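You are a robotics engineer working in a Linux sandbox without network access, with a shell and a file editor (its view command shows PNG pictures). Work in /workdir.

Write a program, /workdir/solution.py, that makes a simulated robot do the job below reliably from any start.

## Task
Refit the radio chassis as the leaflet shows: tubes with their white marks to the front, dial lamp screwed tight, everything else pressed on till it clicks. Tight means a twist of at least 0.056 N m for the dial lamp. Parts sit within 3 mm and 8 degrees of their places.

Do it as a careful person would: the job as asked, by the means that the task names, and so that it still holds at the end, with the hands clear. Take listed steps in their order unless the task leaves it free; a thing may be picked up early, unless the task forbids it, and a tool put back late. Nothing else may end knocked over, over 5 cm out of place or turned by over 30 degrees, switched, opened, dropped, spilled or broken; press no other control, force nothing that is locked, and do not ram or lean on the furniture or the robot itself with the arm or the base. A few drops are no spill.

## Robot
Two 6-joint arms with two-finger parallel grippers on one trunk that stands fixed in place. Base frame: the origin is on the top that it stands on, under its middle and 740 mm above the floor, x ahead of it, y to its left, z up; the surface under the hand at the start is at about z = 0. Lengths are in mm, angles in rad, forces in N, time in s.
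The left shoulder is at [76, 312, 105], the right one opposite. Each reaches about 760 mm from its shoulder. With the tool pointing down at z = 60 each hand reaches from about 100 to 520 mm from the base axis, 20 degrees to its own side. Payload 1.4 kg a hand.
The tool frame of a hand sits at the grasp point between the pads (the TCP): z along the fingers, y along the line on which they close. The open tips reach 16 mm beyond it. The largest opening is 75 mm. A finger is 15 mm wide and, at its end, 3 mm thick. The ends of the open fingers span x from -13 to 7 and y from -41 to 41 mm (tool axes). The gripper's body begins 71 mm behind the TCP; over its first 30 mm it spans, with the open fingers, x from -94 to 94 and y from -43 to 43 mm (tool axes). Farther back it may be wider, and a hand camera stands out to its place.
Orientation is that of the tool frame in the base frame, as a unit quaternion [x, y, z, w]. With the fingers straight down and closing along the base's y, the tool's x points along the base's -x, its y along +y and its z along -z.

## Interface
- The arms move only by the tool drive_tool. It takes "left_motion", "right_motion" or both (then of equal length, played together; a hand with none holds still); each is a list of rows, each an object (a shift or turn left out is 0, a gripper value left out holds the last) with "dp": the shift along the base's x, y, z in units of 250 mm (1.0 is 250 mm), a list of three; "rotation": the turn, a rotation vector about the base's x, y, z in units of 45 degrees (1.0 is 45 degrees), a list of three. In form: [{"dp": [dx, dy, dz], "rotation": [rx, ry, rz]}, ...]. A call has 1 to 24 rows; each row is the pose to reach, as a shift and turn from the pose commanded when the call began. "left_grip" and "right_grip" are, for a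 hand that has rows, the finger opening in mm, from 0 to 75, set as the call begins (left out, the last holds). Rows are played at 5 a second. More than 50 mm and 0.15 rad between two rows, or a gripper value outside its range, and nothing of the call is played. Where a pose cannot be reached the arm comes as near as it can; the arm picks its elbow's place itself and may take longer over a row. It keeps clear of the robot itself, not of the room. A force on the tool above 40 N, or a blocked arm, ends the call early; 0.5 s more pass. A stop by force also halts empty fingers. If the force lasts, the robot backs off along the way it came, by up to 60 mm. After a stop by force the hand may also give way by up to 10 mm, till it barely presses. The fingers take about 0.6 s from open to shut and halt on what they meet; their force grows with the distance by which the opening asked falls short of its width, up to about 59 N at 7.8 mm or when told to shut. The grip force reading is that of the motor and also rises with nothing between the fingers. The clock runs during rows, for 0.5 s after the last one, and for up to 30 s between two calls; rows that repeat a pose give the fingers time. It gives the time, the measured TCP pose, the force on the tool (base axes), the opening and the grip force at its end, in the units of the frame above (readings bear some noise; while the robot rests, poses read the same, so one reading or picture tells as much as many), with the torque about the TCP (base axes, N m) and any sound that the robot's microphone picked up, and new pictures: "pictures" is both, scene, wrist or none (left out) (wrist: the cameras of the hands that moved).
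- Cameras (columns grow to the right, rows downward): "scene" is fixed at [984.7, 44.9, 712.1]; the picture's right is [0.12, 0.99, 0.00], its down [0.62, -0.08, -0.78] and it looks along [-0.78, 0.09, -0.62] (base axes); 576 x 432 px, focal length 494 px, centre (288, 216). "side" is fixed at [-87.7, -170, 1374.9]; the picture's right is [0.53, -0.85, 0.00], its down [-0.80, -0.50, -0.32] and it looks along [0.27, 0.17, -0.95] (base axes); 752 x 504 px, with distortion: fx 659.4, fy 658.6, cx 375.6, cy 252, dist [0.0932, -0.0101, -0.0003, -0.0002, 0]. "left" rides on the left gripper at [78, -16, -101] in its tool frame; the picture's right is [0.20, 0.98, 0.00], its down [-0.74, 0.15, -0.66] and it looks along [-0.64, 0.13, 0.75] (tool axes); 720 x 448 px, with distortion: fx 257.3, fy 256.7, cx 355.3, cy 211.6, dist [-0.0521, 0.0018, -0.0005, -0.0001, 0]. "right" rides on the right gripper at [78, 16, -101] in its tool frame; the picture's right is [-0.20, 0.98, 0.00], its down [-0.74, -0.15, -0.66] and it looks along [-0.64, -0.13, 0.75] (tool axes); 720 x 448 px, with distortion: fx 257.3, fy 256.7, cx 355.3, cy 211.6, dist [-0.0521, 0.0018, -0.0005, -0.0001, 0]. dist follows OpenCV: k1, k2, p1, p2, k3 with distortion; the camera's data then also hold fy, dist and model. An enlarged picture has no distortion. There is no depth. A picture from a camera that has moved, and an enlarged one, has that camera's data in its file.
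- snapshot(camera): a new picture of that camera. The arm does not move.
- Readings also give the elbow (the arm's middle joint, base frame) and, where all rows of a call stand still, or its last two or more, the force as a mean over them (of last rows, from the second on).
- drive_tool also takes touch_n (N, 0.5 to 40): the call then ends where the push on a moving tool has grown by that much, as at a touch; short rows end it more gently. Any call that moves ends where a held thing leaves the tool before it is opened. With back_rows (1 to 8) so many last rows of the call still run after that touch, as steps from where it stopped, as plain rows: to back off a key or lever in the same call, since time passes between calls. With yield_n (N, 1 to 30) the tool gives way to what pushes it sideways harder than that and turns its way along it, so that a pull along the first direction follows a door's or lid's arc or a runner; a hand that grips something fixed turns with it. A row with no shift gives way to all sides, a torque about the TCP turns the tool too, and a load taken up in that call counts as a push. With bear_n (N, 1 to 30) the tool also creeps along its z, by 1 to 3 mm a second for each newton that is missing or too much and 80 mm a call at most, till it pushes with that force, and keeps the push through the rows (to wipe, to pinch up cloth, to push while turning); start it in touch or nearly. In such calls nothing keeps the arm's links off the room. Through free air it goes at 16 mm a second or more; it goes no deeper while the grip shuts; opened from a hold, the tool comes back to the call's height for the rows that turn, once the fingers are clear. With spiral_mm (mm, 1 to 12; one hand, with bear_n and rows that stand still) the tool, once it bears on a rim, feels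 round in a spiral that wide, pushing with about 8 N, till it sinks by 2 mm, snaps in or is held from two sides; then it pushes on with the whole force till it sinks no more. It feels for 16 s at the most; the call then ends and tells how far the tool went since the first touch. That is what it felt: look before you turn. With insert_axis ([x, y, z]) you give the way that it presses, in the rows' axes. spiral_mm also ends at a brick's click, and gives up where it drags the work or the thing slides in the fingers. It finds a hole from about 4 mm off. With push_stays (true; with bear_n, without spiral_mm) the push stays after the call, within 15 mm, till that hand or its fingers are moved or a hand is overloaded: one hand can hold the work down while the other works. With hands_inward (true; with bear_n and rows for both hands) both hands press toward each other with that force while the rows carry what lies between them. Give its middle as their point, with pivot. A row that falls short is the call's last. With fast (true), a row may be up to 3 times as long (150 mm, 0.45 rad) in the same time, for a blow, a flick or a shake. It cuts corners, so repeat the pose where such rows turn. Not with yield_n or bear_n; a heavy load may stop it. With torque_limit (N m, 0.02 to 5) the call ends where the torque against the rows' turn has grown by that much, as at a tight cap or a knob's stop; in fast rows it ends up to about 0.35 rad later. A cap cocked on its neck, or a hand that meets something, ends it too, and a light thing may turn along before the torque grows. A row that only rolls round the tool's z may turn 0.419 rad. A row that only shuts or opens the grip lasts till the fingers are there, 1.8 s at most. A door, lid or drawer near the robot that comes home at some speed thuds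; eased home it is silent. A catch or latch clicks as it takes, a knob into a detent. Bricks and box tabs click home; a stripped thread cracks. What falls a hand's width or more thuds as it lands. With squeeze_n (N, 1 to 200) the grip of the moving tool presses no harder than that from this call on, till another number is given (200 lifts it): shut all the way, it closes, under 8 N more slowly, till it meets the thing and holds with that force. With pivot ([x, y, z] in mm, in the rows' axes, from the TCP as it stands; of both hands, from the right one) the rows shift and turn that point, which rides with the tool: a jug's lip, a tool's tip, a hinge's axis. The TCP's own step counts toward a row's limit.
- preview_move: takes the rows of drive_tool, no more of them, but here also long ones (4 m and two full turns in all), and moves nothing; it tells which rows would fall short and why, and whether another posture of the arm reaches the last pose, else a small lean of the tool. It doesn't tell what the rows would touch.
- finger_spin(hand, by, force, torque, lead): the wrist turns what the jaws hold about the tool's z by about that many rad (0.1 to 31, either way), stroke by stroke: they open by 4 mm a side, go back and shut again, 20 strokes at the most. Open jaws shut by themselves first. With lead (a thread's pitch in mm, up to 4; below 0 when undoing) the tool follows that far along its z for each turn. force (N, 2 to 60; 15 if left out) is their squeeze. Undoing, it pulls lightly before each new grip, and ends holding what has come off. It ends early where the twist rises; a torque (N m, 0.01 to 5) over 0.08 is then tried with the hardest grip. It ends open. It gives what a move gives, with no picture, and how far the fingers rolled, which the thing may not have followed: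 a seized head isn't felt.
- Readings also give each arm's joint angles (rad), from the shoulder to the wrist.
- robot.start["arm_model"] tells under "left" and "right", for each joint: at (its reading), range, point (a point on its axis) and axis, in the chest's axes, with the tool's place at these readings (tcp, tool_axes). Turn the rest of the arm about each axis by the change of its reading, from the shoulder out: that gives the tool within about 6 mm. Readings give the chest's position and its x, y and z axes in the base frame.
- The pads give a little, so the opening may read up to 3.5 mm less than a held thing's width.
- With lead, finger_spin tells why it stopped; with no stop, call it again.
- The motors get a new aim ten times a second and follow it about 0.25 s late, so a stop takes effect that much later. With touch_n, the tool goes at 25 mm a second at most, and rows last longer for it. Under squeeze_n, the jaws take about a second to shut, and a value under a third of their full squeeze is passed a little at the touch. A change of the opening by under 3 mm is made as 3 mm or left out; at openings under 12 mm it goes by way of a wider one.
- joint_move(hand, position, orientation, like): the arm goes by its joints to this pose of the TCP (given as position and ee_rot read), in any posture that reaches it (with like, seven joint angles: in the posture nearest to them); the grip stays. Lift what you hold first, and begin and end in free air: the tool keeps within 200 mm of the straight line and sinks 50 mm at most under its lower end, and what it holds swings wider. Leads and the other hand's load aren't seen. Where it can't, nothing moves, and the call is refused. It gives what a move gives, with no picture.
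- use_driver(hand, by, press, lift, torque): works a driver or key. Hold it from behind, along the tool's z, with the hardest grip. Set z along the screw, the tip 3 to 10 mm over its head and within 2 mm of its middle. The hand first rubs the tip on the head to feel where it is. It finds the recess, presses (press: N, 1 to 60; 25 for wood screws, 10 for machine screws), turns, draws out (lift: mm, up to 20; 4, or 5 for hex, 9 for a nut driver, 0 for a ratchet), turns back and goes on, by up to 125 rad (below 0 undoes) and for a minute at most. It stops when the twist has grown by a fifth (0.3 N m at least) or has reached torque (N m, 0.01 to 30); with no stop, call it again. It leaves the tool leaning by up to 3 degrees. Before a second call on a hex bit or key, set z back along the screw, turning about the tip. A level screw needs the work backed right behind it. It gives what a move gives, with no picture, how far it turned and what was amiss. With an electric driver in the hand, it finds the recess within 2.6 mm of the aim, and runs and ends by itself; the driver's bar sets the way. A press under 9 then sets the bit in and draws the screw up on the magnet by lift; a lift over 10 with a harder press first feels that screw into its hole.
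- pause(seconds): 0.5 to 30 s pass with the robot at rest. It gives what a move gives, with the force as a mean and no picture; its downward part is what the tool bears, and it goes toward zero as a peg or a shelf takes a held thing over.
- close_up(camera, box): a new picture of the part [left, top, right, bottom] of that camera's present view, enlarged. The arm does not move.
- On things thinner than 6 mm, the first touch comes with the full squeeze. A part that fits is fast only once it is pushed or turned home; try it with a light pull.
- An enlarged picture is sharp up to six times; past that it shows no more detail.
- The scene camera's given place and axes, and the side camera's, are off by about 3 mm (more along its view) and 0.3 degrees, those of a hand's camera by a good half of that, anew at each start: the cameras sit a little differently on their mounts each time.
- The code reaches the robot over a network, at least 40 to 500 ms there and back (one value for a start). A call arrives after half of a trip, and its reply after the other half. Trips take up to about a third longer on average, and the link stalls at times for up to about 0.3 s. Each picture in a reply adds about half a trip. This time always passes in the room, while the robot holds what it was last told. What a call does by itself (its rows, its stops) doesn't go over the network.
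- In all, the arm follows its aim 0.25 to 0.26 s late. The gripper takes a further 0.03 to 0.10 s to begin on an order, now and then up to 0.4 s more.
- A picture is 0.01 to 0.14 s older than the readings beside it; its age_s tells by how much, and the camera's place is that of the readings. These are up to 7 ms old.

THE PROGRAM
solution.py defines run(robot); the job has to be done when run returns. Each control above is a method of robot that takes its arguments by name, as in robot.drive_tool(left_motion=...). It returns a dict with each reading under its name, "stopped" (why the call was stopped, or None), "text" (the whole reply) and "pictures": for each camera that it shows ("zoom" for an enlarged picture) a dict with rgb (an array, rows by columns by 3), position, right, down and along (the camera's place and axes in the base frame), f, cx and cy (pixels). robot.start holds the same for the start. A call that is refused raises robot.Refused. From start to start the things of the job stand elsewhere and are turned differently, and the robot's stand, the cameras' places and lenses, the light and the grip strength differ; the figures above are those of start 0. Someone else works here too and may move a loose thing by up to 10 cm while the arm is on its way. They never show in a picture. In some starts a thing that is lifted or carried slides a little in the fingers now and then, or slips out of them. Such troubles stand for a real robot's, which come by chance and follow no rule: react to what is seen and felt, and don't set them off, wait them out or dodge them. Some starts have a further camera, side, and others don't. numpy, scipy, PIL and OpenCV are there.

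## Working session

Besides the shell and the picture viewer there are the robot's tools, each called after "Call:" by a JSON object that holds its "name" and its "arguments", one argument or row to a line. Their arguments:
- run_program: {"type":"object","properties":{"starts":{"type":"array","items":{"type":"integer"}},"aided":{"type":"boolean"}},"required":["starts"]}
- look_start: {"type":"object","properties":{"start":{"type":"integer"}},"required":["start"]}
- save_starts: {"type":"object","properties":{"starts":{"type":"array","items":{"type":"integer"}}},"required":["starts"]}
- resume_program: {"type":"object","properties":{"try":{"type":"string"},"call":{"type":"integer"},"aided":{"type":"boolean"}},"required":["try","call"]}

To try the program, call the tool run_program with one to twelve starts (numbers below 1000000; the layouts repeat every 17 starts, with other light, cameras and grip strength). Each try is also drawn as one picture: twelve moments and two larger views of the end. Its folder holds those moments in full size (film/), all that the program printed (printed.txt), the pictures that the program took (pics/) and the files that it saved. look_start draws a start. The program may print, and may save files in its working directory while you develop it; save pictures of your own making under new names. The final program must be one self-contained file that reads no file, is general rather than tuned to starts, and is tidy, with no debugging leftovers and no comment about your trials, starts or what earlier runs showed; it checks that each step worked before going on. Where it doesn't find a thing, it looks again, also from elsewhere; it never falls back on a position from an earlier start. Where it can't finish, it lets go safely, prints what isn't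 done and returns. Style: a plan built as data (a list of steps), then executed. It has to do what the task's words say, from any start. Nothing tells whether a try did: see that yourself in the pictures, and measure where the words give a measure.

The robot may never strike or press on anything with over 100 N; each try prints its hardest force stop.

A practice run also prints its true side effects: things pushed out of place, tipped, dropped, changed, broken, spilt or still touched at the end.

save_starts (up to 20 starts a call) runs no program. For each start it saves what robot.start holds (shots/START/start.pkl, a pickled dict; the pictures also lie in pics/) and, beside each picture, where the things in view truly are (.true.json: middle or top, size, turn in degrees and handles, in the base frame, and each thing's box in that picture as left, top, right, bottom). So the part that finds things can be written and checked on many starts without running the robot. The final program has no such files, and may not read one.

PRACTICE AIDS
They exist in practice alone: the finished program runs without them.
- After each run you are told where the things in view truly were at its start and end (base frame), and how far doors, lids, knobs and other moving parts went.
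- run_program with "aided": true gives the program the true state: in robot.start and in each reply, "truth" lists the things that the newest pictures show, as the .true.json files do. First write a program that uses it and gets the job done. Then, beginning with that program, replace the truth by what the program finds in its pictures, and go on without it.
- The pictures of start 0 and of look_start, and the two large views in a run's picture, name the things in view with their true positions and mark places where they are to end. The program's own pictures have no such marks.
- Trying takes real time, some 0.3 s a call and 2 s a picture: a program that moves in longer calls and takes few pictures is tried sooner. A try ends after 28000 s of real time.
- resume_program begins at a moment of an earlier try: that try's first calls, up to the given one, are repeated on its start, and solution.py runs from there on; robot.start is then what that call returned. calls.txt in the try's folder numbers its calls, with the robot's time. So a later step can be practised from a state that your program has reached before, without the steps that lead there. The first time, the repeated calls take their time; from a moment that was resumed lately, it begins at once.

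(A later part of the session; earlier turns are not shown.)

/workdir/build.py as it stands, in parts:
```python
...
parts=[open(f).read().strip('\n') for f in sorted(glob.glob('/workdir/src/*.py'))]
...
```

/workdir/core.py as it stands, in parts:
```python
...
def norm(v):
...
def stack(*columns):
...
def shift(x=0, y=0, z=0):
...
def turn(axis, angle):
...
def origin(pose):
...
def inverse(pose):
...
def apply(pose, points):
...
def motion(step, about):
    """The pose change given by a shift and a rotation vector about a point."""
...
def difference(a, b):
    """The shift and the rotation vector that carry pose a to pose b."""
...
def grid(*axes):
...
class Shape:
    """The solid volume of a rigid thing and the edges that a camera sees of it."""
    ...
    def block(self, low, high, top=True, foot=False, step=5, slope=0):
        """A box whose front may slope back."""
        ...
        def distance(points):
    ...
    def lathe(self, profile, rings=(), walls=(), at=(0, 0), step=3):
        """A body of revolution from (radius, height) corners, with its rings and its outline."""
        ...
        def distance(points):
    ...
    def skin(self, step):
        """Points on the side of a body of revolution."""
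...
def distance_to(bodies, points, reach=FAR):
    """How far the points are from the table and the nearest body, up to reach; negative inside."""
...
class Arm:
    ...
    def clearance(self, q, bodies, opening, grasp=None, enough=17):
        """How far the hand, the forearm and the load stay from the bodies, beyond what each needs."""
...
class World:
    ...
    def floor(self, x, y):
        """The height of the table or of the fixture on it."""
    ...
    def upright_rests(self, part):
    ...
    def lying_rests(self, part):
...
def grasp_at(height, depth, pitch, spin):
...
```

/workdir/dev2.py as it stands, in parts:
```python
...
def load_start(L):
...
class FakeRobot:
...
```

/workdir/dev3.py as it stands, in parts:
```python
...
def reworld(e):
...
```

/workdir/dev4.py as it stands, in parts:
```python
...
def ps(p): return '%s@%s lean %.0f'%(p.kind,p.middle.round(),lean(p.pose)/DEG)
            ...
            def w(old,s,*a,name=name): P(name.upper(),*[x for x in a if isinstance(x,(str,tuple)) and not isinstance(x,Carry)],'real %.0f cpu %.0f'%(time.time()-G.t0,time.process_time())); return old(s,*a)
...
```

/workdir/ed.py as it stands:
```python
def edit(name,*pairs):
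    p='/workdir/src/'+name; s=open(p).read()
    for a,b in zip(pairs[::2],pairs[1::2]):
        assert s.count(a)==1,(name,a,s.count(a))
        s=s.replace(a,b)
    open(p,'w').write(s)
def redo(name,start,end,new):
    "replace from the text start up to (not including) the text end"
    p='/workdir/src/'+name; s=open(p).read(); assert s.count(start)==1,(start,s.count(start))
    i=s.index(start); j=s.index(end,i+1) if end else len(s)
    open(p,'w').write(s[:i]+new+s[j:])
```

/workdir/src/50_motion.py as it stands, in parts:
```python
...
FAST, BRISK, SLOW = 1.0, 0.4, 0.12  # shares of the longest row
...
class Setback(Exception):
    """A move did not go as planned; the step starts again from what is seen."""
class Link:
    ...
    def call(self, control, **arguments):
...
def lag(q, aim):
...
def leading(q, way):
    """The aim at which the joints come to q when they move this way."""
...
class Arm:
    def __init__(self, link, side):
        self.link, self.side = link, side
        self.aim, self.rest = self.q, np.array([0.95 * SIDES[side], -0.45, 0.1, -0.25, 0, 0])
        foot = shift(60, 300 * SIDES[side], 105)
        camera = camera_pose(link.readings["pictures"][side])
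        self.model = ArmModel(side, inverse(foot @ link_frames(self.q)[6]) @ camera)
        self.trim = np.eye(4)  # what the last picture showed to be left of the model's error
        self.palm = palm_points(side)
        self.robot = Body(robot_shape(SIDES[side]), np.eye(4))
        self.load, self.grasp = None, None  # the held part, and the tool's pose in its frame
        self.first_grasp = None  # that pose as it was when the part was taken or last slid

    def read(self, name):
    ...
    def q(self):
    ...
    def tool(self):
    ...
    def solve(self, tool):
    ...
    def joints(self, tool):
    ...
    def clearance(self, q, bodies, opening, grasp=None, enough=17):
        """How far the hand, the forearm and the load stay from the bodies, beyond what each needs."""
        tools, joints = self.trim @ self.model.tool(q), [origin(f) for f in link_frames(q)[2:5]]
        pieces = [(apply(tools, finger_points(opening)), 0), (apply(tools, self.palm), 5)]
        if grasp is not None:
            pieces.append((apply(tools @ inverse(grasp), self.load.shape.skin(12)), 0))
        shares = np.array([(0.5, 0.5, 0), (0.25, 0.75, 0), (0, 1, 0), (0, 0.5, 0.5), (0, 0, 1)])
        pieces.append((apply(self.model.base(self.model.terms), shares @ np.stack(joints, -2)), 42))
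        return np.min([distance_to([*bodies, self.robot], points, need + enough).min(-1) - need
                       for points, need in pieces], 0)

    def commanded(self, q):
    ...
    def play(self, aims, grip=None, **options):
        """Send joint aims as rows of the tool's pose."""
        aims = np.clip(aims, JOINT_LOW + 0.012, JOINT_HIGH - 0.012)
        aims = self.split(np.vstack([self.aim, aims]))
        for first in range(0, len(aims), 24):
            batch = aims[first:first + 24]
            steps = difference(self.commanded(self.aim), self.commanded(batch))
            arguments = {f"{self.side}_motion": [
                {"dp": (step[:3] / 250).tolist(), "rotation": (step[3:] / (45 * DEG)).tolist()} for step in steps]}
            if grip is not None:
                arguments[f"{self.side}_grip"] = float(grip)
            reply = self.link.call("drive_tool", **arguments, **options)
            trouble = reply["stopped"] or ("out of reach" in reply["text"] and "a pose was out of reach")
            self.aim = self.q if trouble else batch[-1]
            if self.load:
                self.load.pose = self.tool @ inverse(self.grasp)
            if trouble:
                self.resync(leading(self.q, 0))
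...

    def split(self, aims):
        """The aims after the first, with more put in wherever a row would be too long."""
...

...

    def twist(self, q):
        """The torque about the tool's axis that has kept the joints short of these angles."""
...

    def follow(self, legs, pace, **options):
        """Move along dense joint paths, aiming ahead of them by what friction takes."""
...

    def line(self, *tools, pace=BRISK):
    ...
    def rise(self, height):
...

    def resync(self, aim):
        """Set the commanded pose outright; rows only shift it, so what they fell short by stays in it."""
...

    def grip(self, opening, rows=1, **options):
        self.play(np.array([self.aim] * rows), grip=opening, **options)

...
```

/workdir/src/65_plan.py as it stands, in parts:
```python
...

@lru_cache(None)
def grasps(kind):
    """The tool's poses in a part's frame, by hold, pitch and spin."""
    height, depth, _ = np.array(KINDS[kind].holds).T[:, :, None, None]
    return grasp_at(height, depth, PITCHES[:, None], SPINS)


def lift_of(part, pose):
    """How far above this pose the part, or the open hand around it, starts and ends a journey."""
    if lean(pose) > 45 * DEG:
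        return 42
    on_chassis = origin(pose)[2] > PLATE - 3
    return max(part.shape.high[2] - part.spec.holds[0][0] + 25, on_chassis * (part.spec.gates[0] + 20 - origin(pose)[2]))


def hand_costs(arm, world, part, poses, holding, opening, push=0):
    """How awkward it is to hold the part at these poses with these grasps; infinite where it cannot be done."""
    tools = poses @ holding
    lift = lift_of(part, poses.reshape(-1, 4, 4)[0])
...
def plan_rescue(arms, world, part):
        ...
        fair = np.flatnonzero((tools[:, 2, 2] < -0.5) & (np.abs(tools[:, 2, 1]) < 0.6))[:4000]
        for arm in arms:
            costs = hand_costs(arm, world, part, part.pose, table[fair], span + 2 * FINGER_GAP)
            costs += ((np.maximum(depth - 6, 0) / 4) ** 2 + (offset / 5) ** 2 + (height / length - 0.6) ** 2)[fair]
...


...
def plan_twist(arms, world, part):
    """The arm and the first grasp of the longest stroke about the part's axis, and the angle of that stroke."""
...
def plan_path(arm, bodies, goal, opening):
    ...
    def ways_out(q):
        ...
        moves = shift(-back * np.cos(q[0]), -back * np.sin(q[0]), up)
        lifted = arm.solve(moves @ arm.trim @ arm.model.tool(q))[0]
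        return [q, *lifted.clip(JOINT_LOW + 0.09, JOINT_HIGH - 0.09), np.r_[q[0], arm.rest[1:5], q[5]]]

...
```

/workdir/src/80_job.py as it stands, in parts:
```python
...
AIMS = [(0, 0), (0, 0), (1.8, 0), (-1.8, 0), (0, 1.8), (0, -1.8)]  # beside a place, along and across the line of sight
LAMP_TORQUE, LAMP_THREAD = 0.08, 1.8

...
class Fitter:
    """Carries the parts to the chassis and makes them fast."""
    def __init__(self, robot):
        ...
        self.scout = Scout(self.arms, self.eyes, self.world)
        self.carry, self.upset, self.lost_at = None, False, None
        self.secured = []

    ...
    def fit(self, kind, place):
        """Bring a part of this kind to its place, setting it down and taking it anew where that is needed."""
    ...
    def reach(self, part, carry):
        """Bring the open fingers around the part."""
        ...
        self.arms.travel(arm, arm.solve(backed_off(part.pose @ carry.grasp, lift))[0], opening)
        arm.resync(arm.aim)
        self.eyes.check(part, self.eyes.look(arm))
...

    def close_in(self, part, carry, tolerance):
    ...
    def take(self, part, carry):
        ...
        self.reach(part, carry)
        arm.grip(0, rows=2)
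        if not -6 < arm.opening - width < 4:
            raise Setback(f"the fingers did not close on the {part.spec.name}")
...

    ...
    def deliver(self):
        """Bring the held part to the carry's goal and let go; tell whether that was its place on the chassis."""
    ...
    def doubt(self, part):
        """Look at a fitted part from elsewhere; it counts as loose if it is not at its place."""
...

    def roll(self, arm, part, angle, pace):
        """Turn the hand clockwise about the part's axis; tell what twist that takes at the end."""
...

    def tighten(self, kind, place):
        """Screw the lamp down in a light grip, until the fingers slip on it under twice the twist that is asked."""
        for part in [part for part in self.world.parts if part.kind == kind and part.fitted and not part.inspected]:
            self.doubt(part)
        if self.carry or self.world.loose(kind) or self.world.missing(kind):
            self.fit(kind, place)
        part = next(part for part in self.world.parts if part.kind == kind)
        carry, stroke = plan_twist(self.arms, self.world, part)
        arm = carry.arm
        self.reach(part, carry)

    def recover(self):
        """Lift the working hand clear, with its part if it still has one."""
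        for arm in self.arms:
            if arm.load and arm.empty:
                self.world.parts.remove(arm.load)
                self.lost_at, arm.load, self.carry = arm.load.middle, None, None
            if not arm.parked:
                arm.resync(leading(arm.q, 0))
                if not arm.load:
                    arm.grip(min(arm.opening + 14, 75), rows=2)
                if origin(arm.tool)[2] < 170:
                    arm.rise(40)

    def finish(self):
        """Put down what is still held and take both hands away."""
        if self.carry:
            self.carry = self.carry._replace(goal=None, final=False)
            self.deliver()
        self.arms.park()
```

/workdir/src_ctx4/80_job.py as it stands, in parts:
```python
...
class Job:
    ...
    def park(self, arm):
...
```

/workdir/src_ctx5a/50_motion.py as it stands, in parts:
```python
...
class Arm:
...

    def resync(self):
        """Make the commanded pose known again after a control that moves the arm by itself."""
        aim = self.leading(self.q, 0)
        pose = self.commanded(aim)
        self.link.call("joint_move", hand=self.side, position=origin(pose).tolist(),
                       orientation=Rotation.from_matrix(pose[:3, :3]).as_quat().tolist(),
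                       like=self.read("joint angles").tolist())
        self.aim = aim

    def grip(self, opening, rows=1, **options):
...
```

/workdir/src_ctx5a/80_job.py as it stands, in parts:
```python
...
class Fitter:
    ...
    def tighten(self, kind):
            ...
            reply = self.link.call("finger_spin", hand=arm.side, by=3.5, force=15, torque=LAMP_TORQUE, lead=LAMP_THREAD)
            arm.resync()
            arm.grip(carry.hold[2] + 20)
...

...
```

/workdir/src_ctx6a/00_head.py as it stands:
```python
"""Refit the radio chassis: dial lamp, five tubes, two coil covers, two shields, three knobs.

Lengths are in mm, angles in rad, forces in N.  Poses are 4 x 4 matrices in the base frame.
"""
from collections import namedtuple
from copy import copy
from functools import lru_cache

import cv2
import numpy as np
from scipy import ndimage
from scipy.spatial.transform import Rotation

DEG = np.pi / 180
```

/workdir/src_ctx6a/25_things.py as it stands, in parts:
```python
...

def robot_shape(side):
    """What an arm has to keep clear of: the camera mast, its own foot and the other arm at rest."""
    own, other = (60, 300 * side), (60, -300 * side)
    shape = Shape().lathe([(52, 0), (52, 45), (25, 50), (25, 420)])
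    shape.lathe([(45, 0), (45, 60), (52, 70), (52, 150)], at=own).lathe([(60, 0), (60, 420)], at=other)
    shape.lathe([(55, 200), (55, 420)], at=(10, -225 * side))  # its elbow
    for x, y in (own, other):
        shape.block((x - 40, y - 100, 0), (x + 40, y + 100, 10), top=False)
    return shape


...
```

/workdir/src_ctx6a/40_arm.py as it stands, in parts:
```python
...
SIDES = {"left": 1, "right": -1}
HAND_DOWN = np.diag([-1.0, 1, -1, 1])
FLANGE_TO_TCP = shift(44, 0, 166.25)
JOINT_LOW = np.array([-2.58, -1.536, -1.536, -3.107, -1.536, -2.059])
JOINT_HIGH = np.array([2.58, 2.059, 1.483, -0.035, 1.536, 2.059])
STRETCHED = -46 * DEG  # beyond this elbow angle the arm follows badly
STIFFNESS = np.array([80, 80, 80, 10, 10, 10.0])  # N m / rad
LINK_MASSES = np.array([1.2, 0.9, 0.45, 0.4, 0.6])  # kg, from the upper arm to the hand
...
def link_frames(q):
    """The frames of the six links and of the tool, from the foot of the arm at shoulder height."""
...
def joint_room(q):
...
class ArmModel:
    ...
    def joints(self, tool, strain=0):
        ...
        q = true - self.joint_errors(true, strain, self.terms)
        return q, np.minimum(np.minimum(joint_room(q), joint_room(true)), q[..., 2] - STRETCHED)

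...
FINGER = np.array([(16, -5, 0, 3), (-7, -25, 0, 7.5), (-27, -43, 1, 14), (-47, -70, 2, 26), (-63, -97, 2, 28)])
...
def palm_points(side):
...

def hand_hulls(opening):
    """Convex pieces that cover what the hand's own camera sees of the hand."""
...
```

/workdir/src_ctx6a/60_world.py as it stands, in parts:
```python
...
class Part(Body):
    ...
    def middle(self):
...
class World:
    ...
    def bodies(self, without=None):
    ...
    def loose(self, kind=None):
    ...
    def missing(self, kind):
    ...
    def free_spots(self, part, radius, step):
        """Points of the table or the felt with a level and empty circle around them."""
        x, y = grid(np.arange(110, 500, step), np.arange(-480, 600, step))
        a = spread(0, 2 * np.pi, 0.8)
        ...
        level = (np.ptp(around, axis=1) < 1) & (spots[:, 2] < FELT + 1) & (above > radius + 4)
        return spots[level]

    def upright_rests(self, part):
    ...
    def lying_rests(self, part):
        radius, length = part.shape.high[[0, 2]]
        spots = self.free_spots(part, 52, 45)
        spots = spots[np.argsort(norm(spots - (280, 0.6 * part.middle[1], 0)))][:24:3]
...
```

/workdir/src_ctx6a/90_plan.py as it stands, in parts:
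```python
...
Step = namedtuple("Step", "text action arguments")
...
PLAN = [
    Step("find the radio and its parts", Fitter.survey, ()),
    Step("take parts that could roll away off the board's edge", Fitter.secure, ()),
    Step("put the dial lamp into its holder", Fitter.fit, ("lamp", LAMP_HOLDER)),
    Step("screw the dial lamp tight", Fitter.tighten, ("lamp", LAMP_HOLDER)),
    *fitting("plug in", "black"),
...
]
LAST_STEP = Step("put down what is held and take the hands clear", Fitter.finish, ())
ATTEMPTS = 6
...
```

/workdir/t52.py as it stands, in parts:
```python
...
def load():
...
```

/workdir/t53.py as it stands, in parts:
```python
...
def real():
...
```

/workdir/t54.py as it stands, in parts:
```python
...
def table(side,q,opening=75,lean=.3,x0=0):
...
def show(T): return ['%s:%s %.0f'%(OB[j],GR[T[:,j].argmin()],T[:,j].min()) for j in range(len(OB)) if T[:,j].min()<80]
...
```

```bash
cd /workdir && python3 - <<'E'
from ed import *
# self clearance
edit('25_things.py',
'''    """What an arm has to keep clear of: the camera mast, its own foot and the other arm at rest."""
    own, other = (60, 300 * side), (60, -300 * side)
    shape = Shape().lathe([(52, 0), (52, 45), (25, 50), (25, 420)])
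    shape.lathe([(45, 0), (45, 60), (52, 70), (52, 150)], at=own).lathe([(60, 0), (60, 420)], at=other)
    shape.lathe([(55, 200), (55, 420)], at=(10, -225 * side))  # its elbow
    for x, y in (own, other):
        shape.block((x - 40, y - 100, 0), (x + 40, y + 100, 10), top=False)
    return shape
''','''    """What an arm has to keep clear of: the mast, both feet and the other arm at rest."""
    shape = Shape().lathe([(52, 0), (52, 45), (25, 50), (25, 900)])
    for y in (300, -300):
        shape.lathe([(45, 0), (45, 60), (52, 70), (52, 150)], at=(60, y))
        shape.block((20, y - 100, 0), (100, y + 100, 10), top=False)
    shape.lathe([(45, 150), (45, 300), (70, 330), (70, 900)], at=(60, -300 * side))
    return shape.lathe([(55, 200), (55, 900)], at=(10, -225 * side))
''',"def robot_shape(side):","@lru_cache(None)\ndef robot_shape(side):")
edit('40_arm.py',
"STIFFNESS =","INWARD = 94 * DEG  # beyond this swing the wrist meets the mast\nSTIFFNESS =",
"        return q, np.minimum(np.minimum(joint_room(q), joint_room(true)), q[..., 2] - STRETCHED)",
"        swing = q[..., 0] * np.sign(self.foot[1, 3])\n        return q, np.min([joint_room(q), joint_room(true), q[..., 2] - STRETCHED, INWARD + swing], 0)",
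"def hand_hulls(opening):",'''@lru_cache(None)
def guarded_points(side):
    """The hand as the robot keeps it clear of its own body: wide open, and solid between the fingers."""
    fingers = [(x, share * (37.5 + outer), z) for z, back, _, outer in FINGER
               for x in (back, FINGER_EDGE) for share in (-1, -0.5, 0, 0.5, 1)]
    return np.vstack([fingers, palm_points(side)])


def self_clearance(side, q):
    """How far the hand stays beyond where the robot would stop it short of its body or its upper arm."""
    frames, points = link_frames(q), guarded_points(side)
    hand = apply(shift(60, 300 * SIDES[side], 105) @ frames[6], points)
    body = robot_shape(SIDES[side]).distance(hand.reshape(-1, 3), 36).reshape(hand.shape[:-1])
    x, y, z = np.moveaxis(apply(inverse(frames[1]) @ frames[6], points), -1, 0)
    return np.minimum(body - 18, norm(stack(x, y, np.minimum(z, 0))) - 35).min(-1)


def hand_hulls(opening):''')
edit('50_motion.py',
'''        return np.min([distance_to([*bodies, self.robot], points, need + enough).min(-1) - need
                       for points, need in pieces], 0)''',
'''        gaps = [distance_to([*bodies, self.robot], points, need + enough).min(-1) - need for points, need in pieces]
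        return np.min([*gaps, self_clearance(self.side, q)], 0)''')
redo('50_motion.py','        aims = self.split(np.vstack([self.aim, aims]))\n','    def split(','''        while len(aims):
            batch, aims = np.split(self.split(np.vstack([self.aim, aims])), [24])
            steps = difference(self.commanded(self.aim), self.commanded(batch))
            arguments = {f"{self.side}_motion": [
                {"dp": (step[:3] / 250).tolist(), "rotation": (step[3:] / (45 * DEG)).tolist()} for step in steps]}
            if grip is not None:
                arguments[f"{self.side}_grip"] = float(grip)
            reply = self.link.call("drive_tool", **arguments, **options)
            self.aim = batch[-1]
            if self.load:
                self.load.pose = self.tool @ inverse(self.grasp)
            if reply["stopped"] or "out of reach" in reply["text"]:
                self.aim = leading(self.q, 0)
                self.resync()
                if reply["stopped"] or lag(self.q, batch[-1]) > 20:
                    raise Setback(reply["stopped"] or "a pose was out of reach")

''')
redo('50_motion.py','    def twist(self, q):','    def follow(','')
redo('50_motion.py','    def resync(self, aim):','    def grip(','''    def resync(self):
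        """Set the commanded pose to the aim outright; rows only shift it, so what they fell short by stays in it."""
        pose = self.commanded(self.aim)
        with suppress(Setback):
            self.link.call("joint_move", hand=self.side, position=origin(pose).tolist(),
                           orientation=Rotation.from_matrix(pose[:3, :3]).as_quat().tolist(),
                           like=self.read("joint angles").tolist())

''')
edit('00_head.py',"from copy import copy","from contextlib import suppress\nfrom copy import copy")
edit('65_plan.py','''        lifted = arm.solve(moves @ arm.trim @ arm.model.tool(q))[0]
        return [q, *lifted.clip(JOINT_LOW + 0.09, JOINT_HIGH - 0.09), np.r_[q[0], arm.rest[1:5], q[5]]]''',
'''        lifted = arm.solve(moves @ arm.trim @ arm.model.tool(q))[0].clip(JOINT_LOW + 0.09, JOINT_HIGH - 0.09)
        lifted[:, 2] = np.maximum(lifted[:, 2], STRETCHED - 0.1)
        return [q, *lifted, np.r_[q[0], arm.rest[1:5], q[5]]]''',
'''        for arm in arms:
            costs = hand_costs(arm, world, part, part.pose, table[fair]''','''        for arm in arms if len(fair) else []:
            costs = hand_costs(arm, world, part, part.pose, table[fair]''')
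edit('60_world.py','''        return spots[level]
''','''        roomy = np.min([np.hypot(x - 60, np.abs(y) - 300) - 20, np.hypot(x, y)], 0) > 165
        return spots[level & roomy]
''',"np.arange(110, 500, step)","np.arange(120, 500, step)","self.free_spots(part, 52, 45)","self.free_spots(part, length / 2 + 12, 45)")
s=open('src/80_job.py').read()
s=s.replace("arm.resync(arm.aim)","arm.resync()"); open('src/80_job.py','w').write(s)
edit('80_job.py',"LAMP_TORQUE, LAMP_THREAD = 0.08, 1.8",
'''LAMP_TWIST = 0.065  # N m beyond the wrist's own friction
LAMP_SQUEEZE = 12  # the fingers slip on the tight lamp before its thread suffers
LAMP_THREAD = 1.6 / (2 * np.pi)  # mm for each rad''',
"        arm.grip(0, rows=2)\n        if not -6","        arm.grip(0, rows=2, squeeze_n=200)\n        if not -6",
"        self.carry, self.upset, self.lost_at = None, False, None\n        self.secured = []","        self.carry, self.lost_at, self.secured = None, None, []")
redo('80_job.py','    def roll(self','    def tighten(','''    def stroke(self, part, carry, angle):
        """Turn the hand clockwise about the part's axis, and back with open fingers; tell the mean twist."""
        arm, twists = carry.arm, []
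        start, screw = arm.tool, (0, 0, -LAMP_THREAD, 0, 0, -1)
        for angles in np.linspace(0, angle, 60).reshape(3, -1):
            arm.follow([arm.joints(motion(np.outer(angles, screw), origin(part.pose)) @ start)], 0.7)
            twists.append(arm.read("ft_torque")[2])
        arm.grip(carry.hold[2] + 20, rows=2)
        arm.follow([arm.joints(part.pose @ turn("z", np.linspace(-angle, 0, 40)) @ carry.grasp)], FAST)
        self.close_in(part, carry, 1.5)
        return np.mean(twists)

''')
redo('80_job.py','    def tighten(',None,'''    def tighten(self, kind, place):
        """Screw the lamp down in a light grip, until the twist has stayed high for two strokes."""
        for part in [part for part in self.world.parts if part.kind == kind and part.fitted and not part.inspected]:
            self.doubt(part)
        if self.carry or self.world.loose(kind) or self.world.missing(kind):
            self.fit(kind, place)
        part = next(part for part in self.world.parts if part.kind == kind)
        carry, angle = plan_twist(self.arms, self.world, part)
        self.world.failed_tools.append((carry.arm, part.pose @ carry.grasp))
        self.reach(part, carry)
        friction, twists = self.stroke(part, carry, angle), [0, 0]
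        while min(twists[-2:]) < LAMP_TWIST:
            if len(twists) * angle > 6 * 2 * np.pi:
                raise Setback(f"the {part.spec.name} does not get tight")
            carry.arm.grip(0, rows=5, squeeze_n=LAMP_SQUEEZE)
            part.pose = shift(z=max(-LAMP_THREAD * angle, part.spec.seat - origin(part.pose)[2])) @ part.pose
            twists.append(self.stroke(part, carry, angle) - friction)
        self.world.failed_tools.pop()
        carry.arm.rise(lift_of(part, part.pose))

    def recover(self):
        """Lift the working hand clear, with its part if it still has one."""
        for arm in self.arms:
            if arm.load and arm.empty:
                self.world.parts.remove(arm.load)
                self.lost_at, arm.load, self.carry = arm.load.middle, None, None
            if not arm.parked:
                arm.aim = leading(arm.q, 0)
                arm.resync()
                if not arm.load:
                    arm.grip(min(arm.opening + 14, 75), rows=2)
                if origin(arm.tool)[2] < 170:
                    arm.rise(40)

    def put_away(self):
        """Set down at a free place what is still held."""
        if self.carry:
            self.carry = self.carry._replace(goal=None, final=False)
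            self.deliver()

    def withdraw(self):
        """Take both hands away; a part that has found no place is lowered onto what is under it."""
        if self.carry:
            arm, part = self.carry.arm, self.carry.arm.load
            with suppress(Setback):
                for _ in range(8):
                    gap = distance_to(self.world.bodies(part), apply(part.pose, part.shape.skin(8))).min()
                    arm.line(shift(z=-max(gap, 0)) @ arm.tool, pace=SLOW)
            arm.load, self.carry = None, None
            self.recover()
        self.arms.park()
''')
redo('90_plan.py','LAST_STEP = Step(',None,'''CLOSING = [
    Step("put down what is still held", Fitter.put_away, ()),
    Step("take the hands clear", Fitter.withdraw, ()),
]
ATTEMPTS = 6


def succeeds(fitter, step):
    for _ in range(ATTEMPTS):
        try:
            step.action(fitter, *step.arguments)
            return True
        except Setback as setback:
            print(f"Setback in '{step.text}': {setback}.")
        with suppress(Setback):
            fitter.recover()
    return False


def run(robot):
    fitter, undone = Fitter(robot), list(PLAN)
    while undone and succeeds(fitter, undone[0]):
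        undone.pop(0)
    undone += [step for step in CLOSING if not succeeds(fitter, step)]
    for step in undone:
        print(f"Not done: {step.text}.")
    if not undone:
        print("The radio is refitted.")
''')
E
grep -n "shift(60, 300" src/*.py; python3 build.py; cat > t63.py <<'E'
from t54 import *
B,F=load(); B=[b for b in B if b[2]<12 and b[3]<.3]
for S in(B,F):
    m=np.array([self_clearance(b[0],b[1]) for b in S if -b[1][0]*SIDES[b[0]]<92*DEG]); print(np.percentile(m,[5,25,50,75,90,95,98,99,100]))
print([round(float(self_clearance(s,q))) for r,n,s,q,o in real() if -q[0]*SIDES[s]<92*DEG])
E
python3 t63.py; python3 t49.py runs/018_start29 runs/018_start30 2>&1 | tail -3 & python3 t49.py runs/018_start100 runs/018_start33 2>&1 | tail -3; wait
```

```text
src/40_arm.py:79:        self.foot, self.mount = shift(60, 300 * SIDES[side], 105), mount
src/40_arm.py:180:    hand = apply(shift(60, 300 * SIDES[side], 105) @ frames[6], points)
src/50_motion.py:60:        foot = shift(60, 300 * SIDES[side], 105)
[-29.2 -20.5 -14.2  -8.    1.1   6.5  11.9  14.5  18. ]
[-25.8 -17.2 -10.8  -3.    6.2  13.8  18.   18.   18. ]
[-9, -10, -17, -13, -13, -8, -4, -12, -10, -10, -12, -9, -12, -6, 1, -7, -9, -6, -8, -10, -4]
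    with open(run+'/views.pkl','rb') as f:
         ~~~~^^^^^^^^^^^^^^^^^^^^^^^
FileNotFoundError: [Errno 2] No such file or directory: 'runs/runs/018_start29/views.pkl'
    with open(run+'/views.pkl','rb') as f:
         ~~~~^^^^^^^^^^^^^^^^^^^^^^^
FileNotFoundError: [Errno 2] No such file or directory: 'runs/runs/018_start100/views.pkl'
```

```bash
cd /workdir && cat > t63.py <<'E'
from t54 import *
import core
B,F=load(); B=[b for b in B if b[2]<12 and b[3]<.3]
k=lambda S:[b for b in S if -b[1][0]*SIDES[b[0]]<92*DEG]
B,F=k(B),k(F)
for h,ex in((10,0),(25,0),(36,0),(30,8)):
    for s in(1,-1): robot_shape(s).block((20-ex,300*s-100-ex,0),(100+ex,300*s+100+ex,h),top=False)
    for S in(B,F):
        m=np.array([self_clearance(b[0],b[1]) for b in S]); print(h,ex,np.percentile(m,[5,25,50,75,90,95,98,99,100]))
m=np.array([self_clearance(b[0],b[1]) for b in B])
for i in np.argsort(-m)[:24]: print('%.0f'%m[i],B[i][0][0],(B[i][1]/DEG).round(),*show(table(*B[i][:2],75,0)))
E
python3 t63.py; python3 t49.py 018_start29 018_start30 2>&1 | tail -3 & python3 t49.py 018_start100 018_start33 2>&1 | tail -3; wait
```

```text
10 0 [-29.2 -20.5 -14.2  -8.    1.1   6.5  11.9  14.5  18. ]
10 0 [-25.8 -17.2 -10.8  -3.    6.2  13.8  18.   18.   18. ]
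25 0 [-29.2 -20.5 -14.8  -9.2  -3.5   0.8   4.8   6.8  15.4]
25 0 [-25.8 -17.2 -11.2  -4.4   3.9   9.   18.   18.   18. ]
36 0 [-29.2 -20.8 -15.7 -10.5  -6.2  -2.5   1.2   2.8  10.8]
36 0 [-26.  -17.5 -11.7  -5.5   2.3   7.3  18.   18.   18. ]
30 8 [-29.2 -21.2 -16.2 -11.   -7.   -3.5   0.8   2.4  10.8]
30 8 [-26.  -18.2 -12.4  -6.2   2.1   6.9  18.   18.   18. ]
11 l [-85.  56. -23. -14. -64. -31.] mastfoot:cam 29 other:motor 68
10 r [-76. -22.  58. -31. -32.  81.] foot:back 44 shoulder:back 63 upper:back 70 plate:back 54
6 l [ 87. -54.  64. -31.  21. -74.] foot:back 35 shoulder:back 43 upper:back 51 plate:tip 52
6 l [-71.   7.  46. -20. -24.  69.] foot:back 57 shoulder:back 78 plate:back 47
5 r [-95. -36.  63. -31. -32.  77.] foot:back 30 shoulder:back 50 upper:back 59 plate:back 51
5 l [ 82. -58.  61. -30.  13. -92.] foot:back 42 shoulder:back 47 upper:back 49 plate:tip 70
5 r [-98.   3.  47. -14. -29.  35.] foot:back 47 shoulder:back 49 upper:back 58 plate:back 44
4 l [-72.   0.  50. -19. -36.  65.] foot:back 43 shoulder:back 64 upper:back 70 plate:body 48
4 r [ 52. -63.  64. -35.  -3.  78.] foot:back 39 shoulder:back 50 upper:back 54 plate:tip 41
4 r [ 84.  37.  -0. -69.  28. -55.] other:back 19
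4 r [ 59. -29.  48. -17.   1.  93.] mast:cam 77 foot:tip 53 shoulder:back 55 upper:back 55 plate:tip 48
4 l [-88.   3.  35. -13.  -9.  35.] mast:motor 57 mastfoot:body 54 foot:tip 60 plate:tip 47
3 l [ 80. -24.  45. -18. -13. -72.] foot:tip 53 shoulder:back 58 upper:back 59 plate:tip 47
3 r [-64. -53.  61. -28. -22.  83.] foot:back 36 shoulder:back 41 upper:back 46 plate:back 74
3 r [-123.  -25.   49.  -18.  -29.    9.] foot:back 46 shoulder:back 54 upper:cam 49 plate:tip 47
3 r [ 15. -33.  58. -23. -30.  64.] foot:back 33 shoulder:back 37 upper:back 48 plate:tip 49
3 l [-87. -25.  46. -21.  -0.  43.] foot:tip 53 shoulder:back 61 upper:back 62 plate:tip 47
3 r [ -6. -49.  64. -28. -34.  71.] foot:back 26 shoulder:back 40 upper:back 51 plate:tip 62
3 l [-69. -38.  64. -33. -25.  76.] foot:back 29 shoulder:back 48 upper:back 57 plate:back 47
3 l [-36. -44.  58. -26.  -4.  86.] foot:back 35 shoulder:back 41 upper:back 43 plate:tip 69
3 r [ 30. -45.  60. -29. -19.  85.] foot:back 34 shoulder:back 44 upper:back 48 plate:tip 46
3 r [-56. -37.  62. -31.  -8.  85.] foot:back 27 shoulder:back 47 upper:back 50 plate:tip 42
2 l [-77. -39.  64. -31. -38.  60.] foot:back 36 shoulder:back 48 upper:back 61 plate:back 46
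2 r [ 43. -40.  65. -33.  20. -78.] foot:back 21 shoulder:back 45 upper:back 53 plate:back 44
15 ['shield@[ 469. -113.   27.] lean 104'] []
16 [] []
12 ['cover@[170.  56.  27.] lean 87'] []
added knob [337.0, -213.0, 19.0] 0
13 ['cover@[ 485. -260.   24.] lean 104', 'shield@[ 481. -189.   25.] lean 84', 'shield@[ 251. -397.   24.] lean 83'] []
```

```bash
cd /workdir && python3 - <<'E'
from ed import *
edit('25_things.py',"(100, y + 100, 10)","(100, y + 100, 35)")
edit('40_arm.py',"HAND_DOWN = np","FEET = {side: shift(60, 300 * sign, 105) for side, sign in SIDES.items()}\nHAND_DOWN = np",
"self.foot, self.mount = shift(60, 300 * SIDES[side], 105), mount","self.side, self.foot, self.mount = side, FEET[side], mount",
"apply(shift(60, 300 * SIDES[side], 105) @ frames[6]","apply(FEET[side] @ frames[6]","q[..., 0] * np.sign(self.foot[1, 3])","q[..., 0] * SIDES[self.side]")
edit('50_motion.py',"        foot = shift(60, 300 * SIDES[side], 105)\n","","inverse(foot @ link","inverse(FEET[side] @ link")
E
python3 build.py; (timeout 560 python3 t20.py 16 15 4 0 1 2 3 5 6 > a.txt 2>&1 & timeout 560 python3 t20.py 12 13 7 8 9 10 11 14 > b.txt 2>&1; wait); cat a.txt b.txt
```

```text
   L16 rescue cover@[ 260. -200.   27.] lean 89 right hold [31.   5.1 62. ] aside -0.2 tool z [ 0. -0. -1.] y [-1.   0.1 -0. ] gap 7.1 cost 12.0
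   L16 rescue cover@[ 165. -120.   18.] lean 90 left hold [31.   6.6 62. ] aside 0.3 tool z [ 0.  -0.1 -1. ] y [ 0.4  0.9 -0. ] gap 7.3 cost 12.1
   L16 rescue cover@[165. -75.  18.] lean 90 left hold [31.   6.6 62. ] aside 0.3 tool z [-0.1  0.  -1. ] y [ 0.4 -0.9 -0. ] gap 7.3 cost 12.1
   L16 rescue cover@[165. -30.  18.] lean 90 left hold [31.   6.6 62. ] aside 0.3 tool z [-0.1  0.  -1. ] y [ 0.4 -0.9 -0. ] gap 7.3 cost 12.1
   L16 rescue cover@[165. -30.  18.] lean 90 left hold [31.   6.6 62. ] aside 0.3 tool z [-0.1  0.  -1. ] y [ 0.4 -0.9 -0. ] gap 7.3 cost 12.1
   NO PLAN knob@[ 148. -280.   10.] lean 0 [0. 0. 1.]
L16 la 0.6l tw 2.3l180 bl 0.1l bl 2.7l sm 1.6l sm 0.3l la 0.1l co 12.0*R*L*L*L*L co 8.9Rr sh 6.7rr sh 11.7rl kn 1.3r kn 1.0r kn inf t46
   L15 rescue shield@[ 469. -113.   27.] lean 104 right hold [55.   4.8 39.5] aside -0.8 tool z [ 0.4 -0.  -0.9] y [ 0.  1. -0.] gap 5.9 cost 12.2
Traceback (most recent call last):
  File "/workdir/t20.py", line 15, in <module>
    if w.may_roll_off(p): c=f.plan(p,w.seat(p.kind,PLACES[p.kind][0]),False); o+=' (%s %.1f'%(p.kind[:2],c.cost); move(c,p); o+=')'
                                                                                                                  ~~~~^^^^^
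  File "/workdir/t20.py", line 11, in move
    c.arm.load,c.arm.grasp=p,c.grasp; c=replan_carry(w,c); c.arm.load=None
                                        ~~~~~~~~~~~~^^^^^
  File "/workdir/core.py", line 1437, in replan_carry
    raise Setback(f"there is no place in reach for the {part.spec.name}")
core.Setback: there is no place in reach for the tube shield
   L12 rescue shield@[ 313. -213.   29.] lean 90 right hold [55.   3.9 39.5] aside 0.4 tool z [ 0.1  0.  -1. ] y [-0.2  1.   0. ] gap 6.8 cost 12.1
Traceback (most recent call last):
  File "/workdir/t20.py", line 22, in <module>
    if move(c,p): break
       ~~~~^^^^^
  File "/workdir/t20.py", line 11, in move
    c.arm.load,c.arm.grasp=p,c.grasp; c=replan_carry(w,c); c.arm.load=None
                                        ~~~~~~~~~~~~^^^^^
  File "/workdir/core.py", line 1437, in replan_carry
    raise Setback(f"there is no place in reach for the {part.spec.name}")
core.Setback: there is no place in reach for the tube shield
```

```bash
cd /workdir && python3 - <<'E'
from ed import *
edit('60_world.py','''        roomy = np.min([np.hypot(x - 60, np.abs(y) - 300) - 20, np.hypot(x, y)], 0) > 165
        return spots[level & roomy]
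''','''        return spots[level & (distance_to(self.robot, spots + (0, 0, 30), 30) > 20)]
'''.replace("spots[level & (distance_to(self.robot, spots + (0, 0, 30), 30) > 20)]","spots[level]"),"np.arange(120, 500, step)","np.arange(110, 500, step)")
E
python3 build.py; cat > t64.py <<'E'
from dev4 import *
L=16
f=Fitter(FakeRobot(load_start(L))); w=f.world=reworld(pickle.load(open('worlds/%d.pkl'%L,'rb'))); arms=f.arms
p=min(w.loose('knob'),key=lambda p:p.middle[0]); w.parts[:]=[p]; print(ps(p))
r=np.random.default_rng(0); n=40000
spin,pitch,depth,tw=r.uniform((0,-1.2,4,-.0),(2*np.pi,1.2,11,.0),(n,4)).T
for roll in(0,.25,-.25):
  T=p.pose@grasp_at(11,depth,pitch,spin)@turn('x',roll)
  for arm in arms:
    q,room=arm.model.joints(T); k=np.flatnonzero(room>.04)[:5000]
    if not len(k): print(arm.side,'none'); continue
    sc=self_clearance(arm.side,q[k]); old=core.self_clearance; core.self_clearance=lambda s,q:np.full(len(q),99.); c=arm.clearance(q[k],w.bodies(p),36); core.self_clearance=old
    for i in np.argsort(-np.where(c>0,sc,-99))[:4]: print(roll,arm.side,'self %.1f other %.1f room %.2f'%(sc[i],c[i],room[k[i]]),(q[k[i]]/DEG).round(),'pitch %.0f spin %.0f depth %.0f'%(pitch[k[i]]/DEG,spin[k[i]]/DEG,depth[k[i]]))
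E
python3 t64.py
```

```text
knob@[ 148. -280.   10.] lean 0
0 left self -59.2 other -29.2 room 0.07 [-90.  49. -19. -72. -39. -36.] pitch 54 spin 141 depth 6
0 left self -6.6 other -45.3 room 0.42 [-70.  47.  -8. -90.  49.  33.] pitch 65 spin 54 depth 10
0 left self -59.0 other -35.0 room 0.05 [-91.  51. -22. -69. -45. -41.] pitch 56 spin 146 depth 4
0 left self -51.6 other -37.0 room 0.04 [-89.  59. -44. -44. -37. -49.] pitch 45 spin 150 depth 4
0 right self -3.0 other 3.9 room 0.36 [ -9.  11.  45. -22.  -8.  12.] pitch -34 spin 156 depth 11
0 right self -3.0 other 1.1 room 0.36 [-15.  11.  46. -23. -10.  14.] pitch -36 spin 147 depth 11
0 right self -4.7 other 4.5 room 0.45 [-12. -12.  55. -28.  -7.  23.] pitch -17 spin 144 depth 11
0 right self -4.8 other 4.0 room 0.43 [-15.  -4.  52. -26.  -9.  20.] pitch -23 spin 143 depth 10
0.25 left self -24.0 other -18.5 room 0.07 [ -71.   59.  -42.  -37.   22. -104.] pitch -24 spin 206 depth 8
0.25 left self -44.2 other -23.3 room 0.13 [-86.  41.  -3. -91. -24. -29.] pitch 54 spin 141 depth 6
0.25 left self -49.2 other -30.2 room 0.12 [-87.  52. -31. -54. -30. -55.] pitch 41 spin 162 depth 6
0.25 left self -51.0 other -17.0 room 0.19 [-83.  52. -34. -51. -15. -44.] pitch 32 spin 149 depth 9
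0.25 right self 6.2 other 0.0 room 0.35 [  2.   8.  45. -22.   1.  24.] pitch -28 spin 155 depth 11
0.25 right self 4.5 other 0.2 room 0.34 [ -0.   9.  44. -21.  -0.  24.] pitch -30 spin 152 depth 11
0.25 right self 4.2 other 0.5 room 0.42 [  9. -11.  53. -26.   7.  34.] pitch -9 spin 155 depth 11
0.25 right self 2.0 other 0.5 room 0.42 [  8. -12.  53. -26.   7.  36.] pitch -8 spin 152 depth 11
-0.25 left self -49.5 other -37.2 room 0.15 [-80.  54. -37. -49.  13.  43.] pitch 30 spin 49 depth 8
-0.25 left self -4.2 other -9.0 room 0.26 [-74.  53. -31. -54.  38.  59.] pitch 46 spin 30 depth 10
-0.25 left self -41.2 other -26.8 room 0.13 [-79.  54. -39. -46.  18.  51.] pitch 31 spin 41 depth 10
-0.25 left self -7.5 other -50.1 room 0.37 [ -73.   41.    7. -109.   34.   24.] pitch 65 spin 54 depth 10
-0.25 right self -11.7 other 0.0 room 0.41 [ 23. -14.  54. -26.  -6. -45.] pitch -6 spin 247 depth 10
-0.25 right self -12.3 other 0.1 room 0.40 [ 30.  -8.  52. -25.  -1. -41.] pitch -14 spin 253 depth 11
-0.25 right self -12.4 other 0.1 room 0.35 [ 41.   8.  47. -22.   6. -31.] pitch -31 spin 257 depth 11
-0.25 right self -12.6 other 0.4 room 0.39 [ 31.  -8.  52. -25.  -1. -42.] pitch -14 spin 255 depth 11
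```

```bash
cd /workdir && python3 - <<'E'
from ed import *
edit('40_arm.py',"hand.reshape(-1, 3), 36)","hand.reshape(-1, 3), 40)",
"    return np.minimum(body - 18, norm(stack(x, y, np.minimum(z, 0))) - 35).min(-1)","    return 0.6 * np.minimum(body - 10, norm(stack(x, y, np.minimum(z, 0))) - 27).min(-1)",
'''"""How far the hand stays beyond where the robot would stop it short of its body or its upper arm."""''','''"""The safe share of the way that is left before the robot stops the hand short of its body or upper arm."""''')
E
python3 build.py; (timeout 560 python3 t20.py 16 15 4 0 1 2 3 5 6 > a.txt 2>&1 & timeout 560 python3 t20.py 12 13 7 8 9 10 11 14 > b.txt 2>&1; wait); cat a.txt b.txt
```

```text
   L16 rescue cover@[ 260. -200.   27.] lean 89 right hold [31.   5.1 62. ] aside -0.2 tool z [ 0. -0. -1.] y [-1.   0.1 -0. ] gap 7.1 cost 12.0
   L16 rescue cover@[ 155. -120.   18.] lean 90 left hold [31.   6.6 62. ] aside 0.3 tool z [ 0.  -0.1 -1. ] y [ 0.4  0.9 -0. ] gap 7.3 cost 12.1
   L16 rescue cover@[155. -75.  18.] lean 90 left hold [31.   6.6 62. ] aside 0.3 tool z [-0.1  0.  -1. ] y [ 0.4 -0.9 -0. ] gap 7.3 cost 12.1
   L16 rescue cover@[155. -30.  18.] lean 90 right hold [31.   5.5 62. ] aside -0.1 tool z [ 0.1  0.  -1. ] y [-0.4  0.9  0. ] gap 6.8 cost 12.1
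   L16 rescue cover@[155. -30.  18.] lean 90 right hold [31.   6.6 62. ] aside 0.3 tool z [ 0.  -0.1 -1. ] y [ 0.4  0.9 -0. ] gap 7.3 cost 12.1
L16 la 0.6l tw 2.3l180 bl 0.1l bl 2.7l sm 1.6l sm 0.3l la 0.1l co 12.0*R*L*L*R*R co 9.8Rlr sh 6.2rr sh 11.7rl kn 1.3r kn 1.0r kn 6.4r t69
   L15 rescue shield@[ 469. -113.   27.] lean 104 right hold [55.   4.8 39.5] aside -0.8 tool z [ 0.4 -0.  -0.9] y [ 0.  1. -0.] gap 5.9 cost 12.2
Traceback (most recent call last):
  File "/workdir/t20.py", line 15, in <module>
    if w.may_roll_off(p): c=f.plan(p,w.seat(p.kind,PLACES[p.kind][0]),False); o+=' (%s %.1f'%(p.kind[:2],c.cost); move(c,p); o+=')'
                                                                                                                  ~~~~^^^^^
  File "/workdir/t20.py", line 11, in move
    c.arm.load,c.arm.grasp=p,c.grasp; c=replan_carry(w,c); c.arm.load=None
                                        ~~~~~~~~~~~~^^^^^
  File "/workdir/core.py", line 1436, in replan_carry
    raise Setback(f"there is no place in reach for the {part.spec.name}")
core.Setback: there is no place in reach for the tube shield
   L12 rescue shield@[ 313. -213.   29.] lean 90 right hold [55.   3.9 39.5] aside 0.4 tool z [ 0.1  0.  -1. ] y [-0.2  1.   0. ] gap 6.8 cost 12.1
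Traceback (most recent call last):
  File "/workdir/t20.py", line 22, in <module>
    if move(c,p): break
       ~~~~^^^^^
  File "/workdir/t20.py", line 11, in move
    c.arm.load,c.arm.grasp=p,c.grasp; c=replan_carry(w,c); c.arm.load=None
                                        ~~~~~~~~~~~~^^^^^
  File "/workdir/core.py", line 1436, in replan_carry
    raise Setback(f"there is no place in reach for the {part.spec.name}")
core.Setback: there is no place in reach for the tube shield
```

```bash
cd /workdir && cat > t65.py <<'E'
from dev4 import *
def top(w,part,marks=()):
    x,y=grid(np.arange(-60,720,3.),np.arange(-640,740,3.)); d=np.min([distance_to(w.bodies()+w.robot[:1],stack(x,y,z),5)+0*z for z in(6,20,30)],0).reshape(260,-1)
    h=w.floor(x,y).reshape(260,-1); d2=np.min([distance_to(w.parts+w.robot[:1],stack(x,y,z),5) for z in(12,20,30)],0).reshape(260,-1)
    im=np.uint8(np.dstack([255-h*2]*3).clip(0,255)); im[d2<.5]=(200,80,0); im=cv2.resize(im,None,fx=2,fy=2)
    px=lambda p:(int((p[1]+640)/1.5),int((p[0]+60)/1.5))
    for r in w.upright_rests(part): cv2.circle(im,px(origin(r)),3,(0,160,0),-1)
    for r in w.lying_rests(part): cv2.circle(im,px(apply(r,np.array([0,0,part.shape.high[2]/2]))),5,(0,0,255),1)
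    return im
if __name__=='__main__':
  ims=[]
  for L in map(int,sys.argv[1:]):
    w=reworld(pickle.load(open('worlds/%d.pkl'%L,'rb'))); ims.append(top(w,w.loose('shield')[0])); print(L,origin(w.leaflet.pose),[ps(p) for p in w.parts])
  cv2.imwrite('v/top.png',np.vstack(ims))
E
python3 t65.py 12 15 16
```

```text
12 [482.8 112.2   0. ] ['cover@[381. -83.  26.] lean 88', 'cover@[170.  56.  27.] lean 87', 'shield@[ 313. -213.   29.] lean 90', 'shield@[179. -33.  29.] lean 89', 'large@[371. 553.  67.] lean 0', 'small@[370. 488.  54.] lean 0', 'small@[370. 423.  54.] lean 0', 'black@[295. 488.  44.] lean 0', 'black@[295. 552.  44.] lean 0', 'knob@[280. -41.  19.] lean 0', 'knob@[  66. -140.   10.] lean 0', 'knob@[ 221. -210.   19.] lean 0', 'lamp@[220. 462.  33.] lean 0']
15 [526.4 242.2   0. ] ['cover@[ 328. -111.   28.] lean 88', 'cover@[ 439. -171.   26.] lean 85', 'shield@[ 469. -113.   27.] lean 104', 'shield@[431. -41.  28.] lean 88', 'large@[413. 600.  67.] lean 0', 'small@[413. 535.  54.] lean 0', 'small@[413. 470.  54.] lean 0', 'black@[338. 535.  44.] lean 0', 'black@[338. 600.  44.] lean 0', 'knob@[ 106. -149.   10.] lean 0', 'knob@[266. -30.  19.] lean 0', 'knob@[ 229. -148.   19.] lean 0', 'lamp@[262. 510.  33.] lean 0']
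16 [517.1 -37.8   0. ] ['cover@[ 344. -211.   27.] lean 90', 'cover@[ 260. -200.   27.] lean 89', 'shield@[ 422. -212.   29.] lean 90', 'shield@[ 452. -350.   29.] lean 91', 'large@[434. 410.  67.] lean 0', 'small@[433. 345.  54.] lean 0', 'small@[433. 280.  54.] lean 0', 'black@[358. 410.  44.] lean 0', 'black@[359. 345.  44.] lean 0', 'knob@[ 202. -374.   10.] lean 0', 'knob@[ 148. -280.   10.] lean 0', 'knob@[ 383. -358.   19.] lean 0', 'lamp@[288. 322.  32.] lean 0']
```

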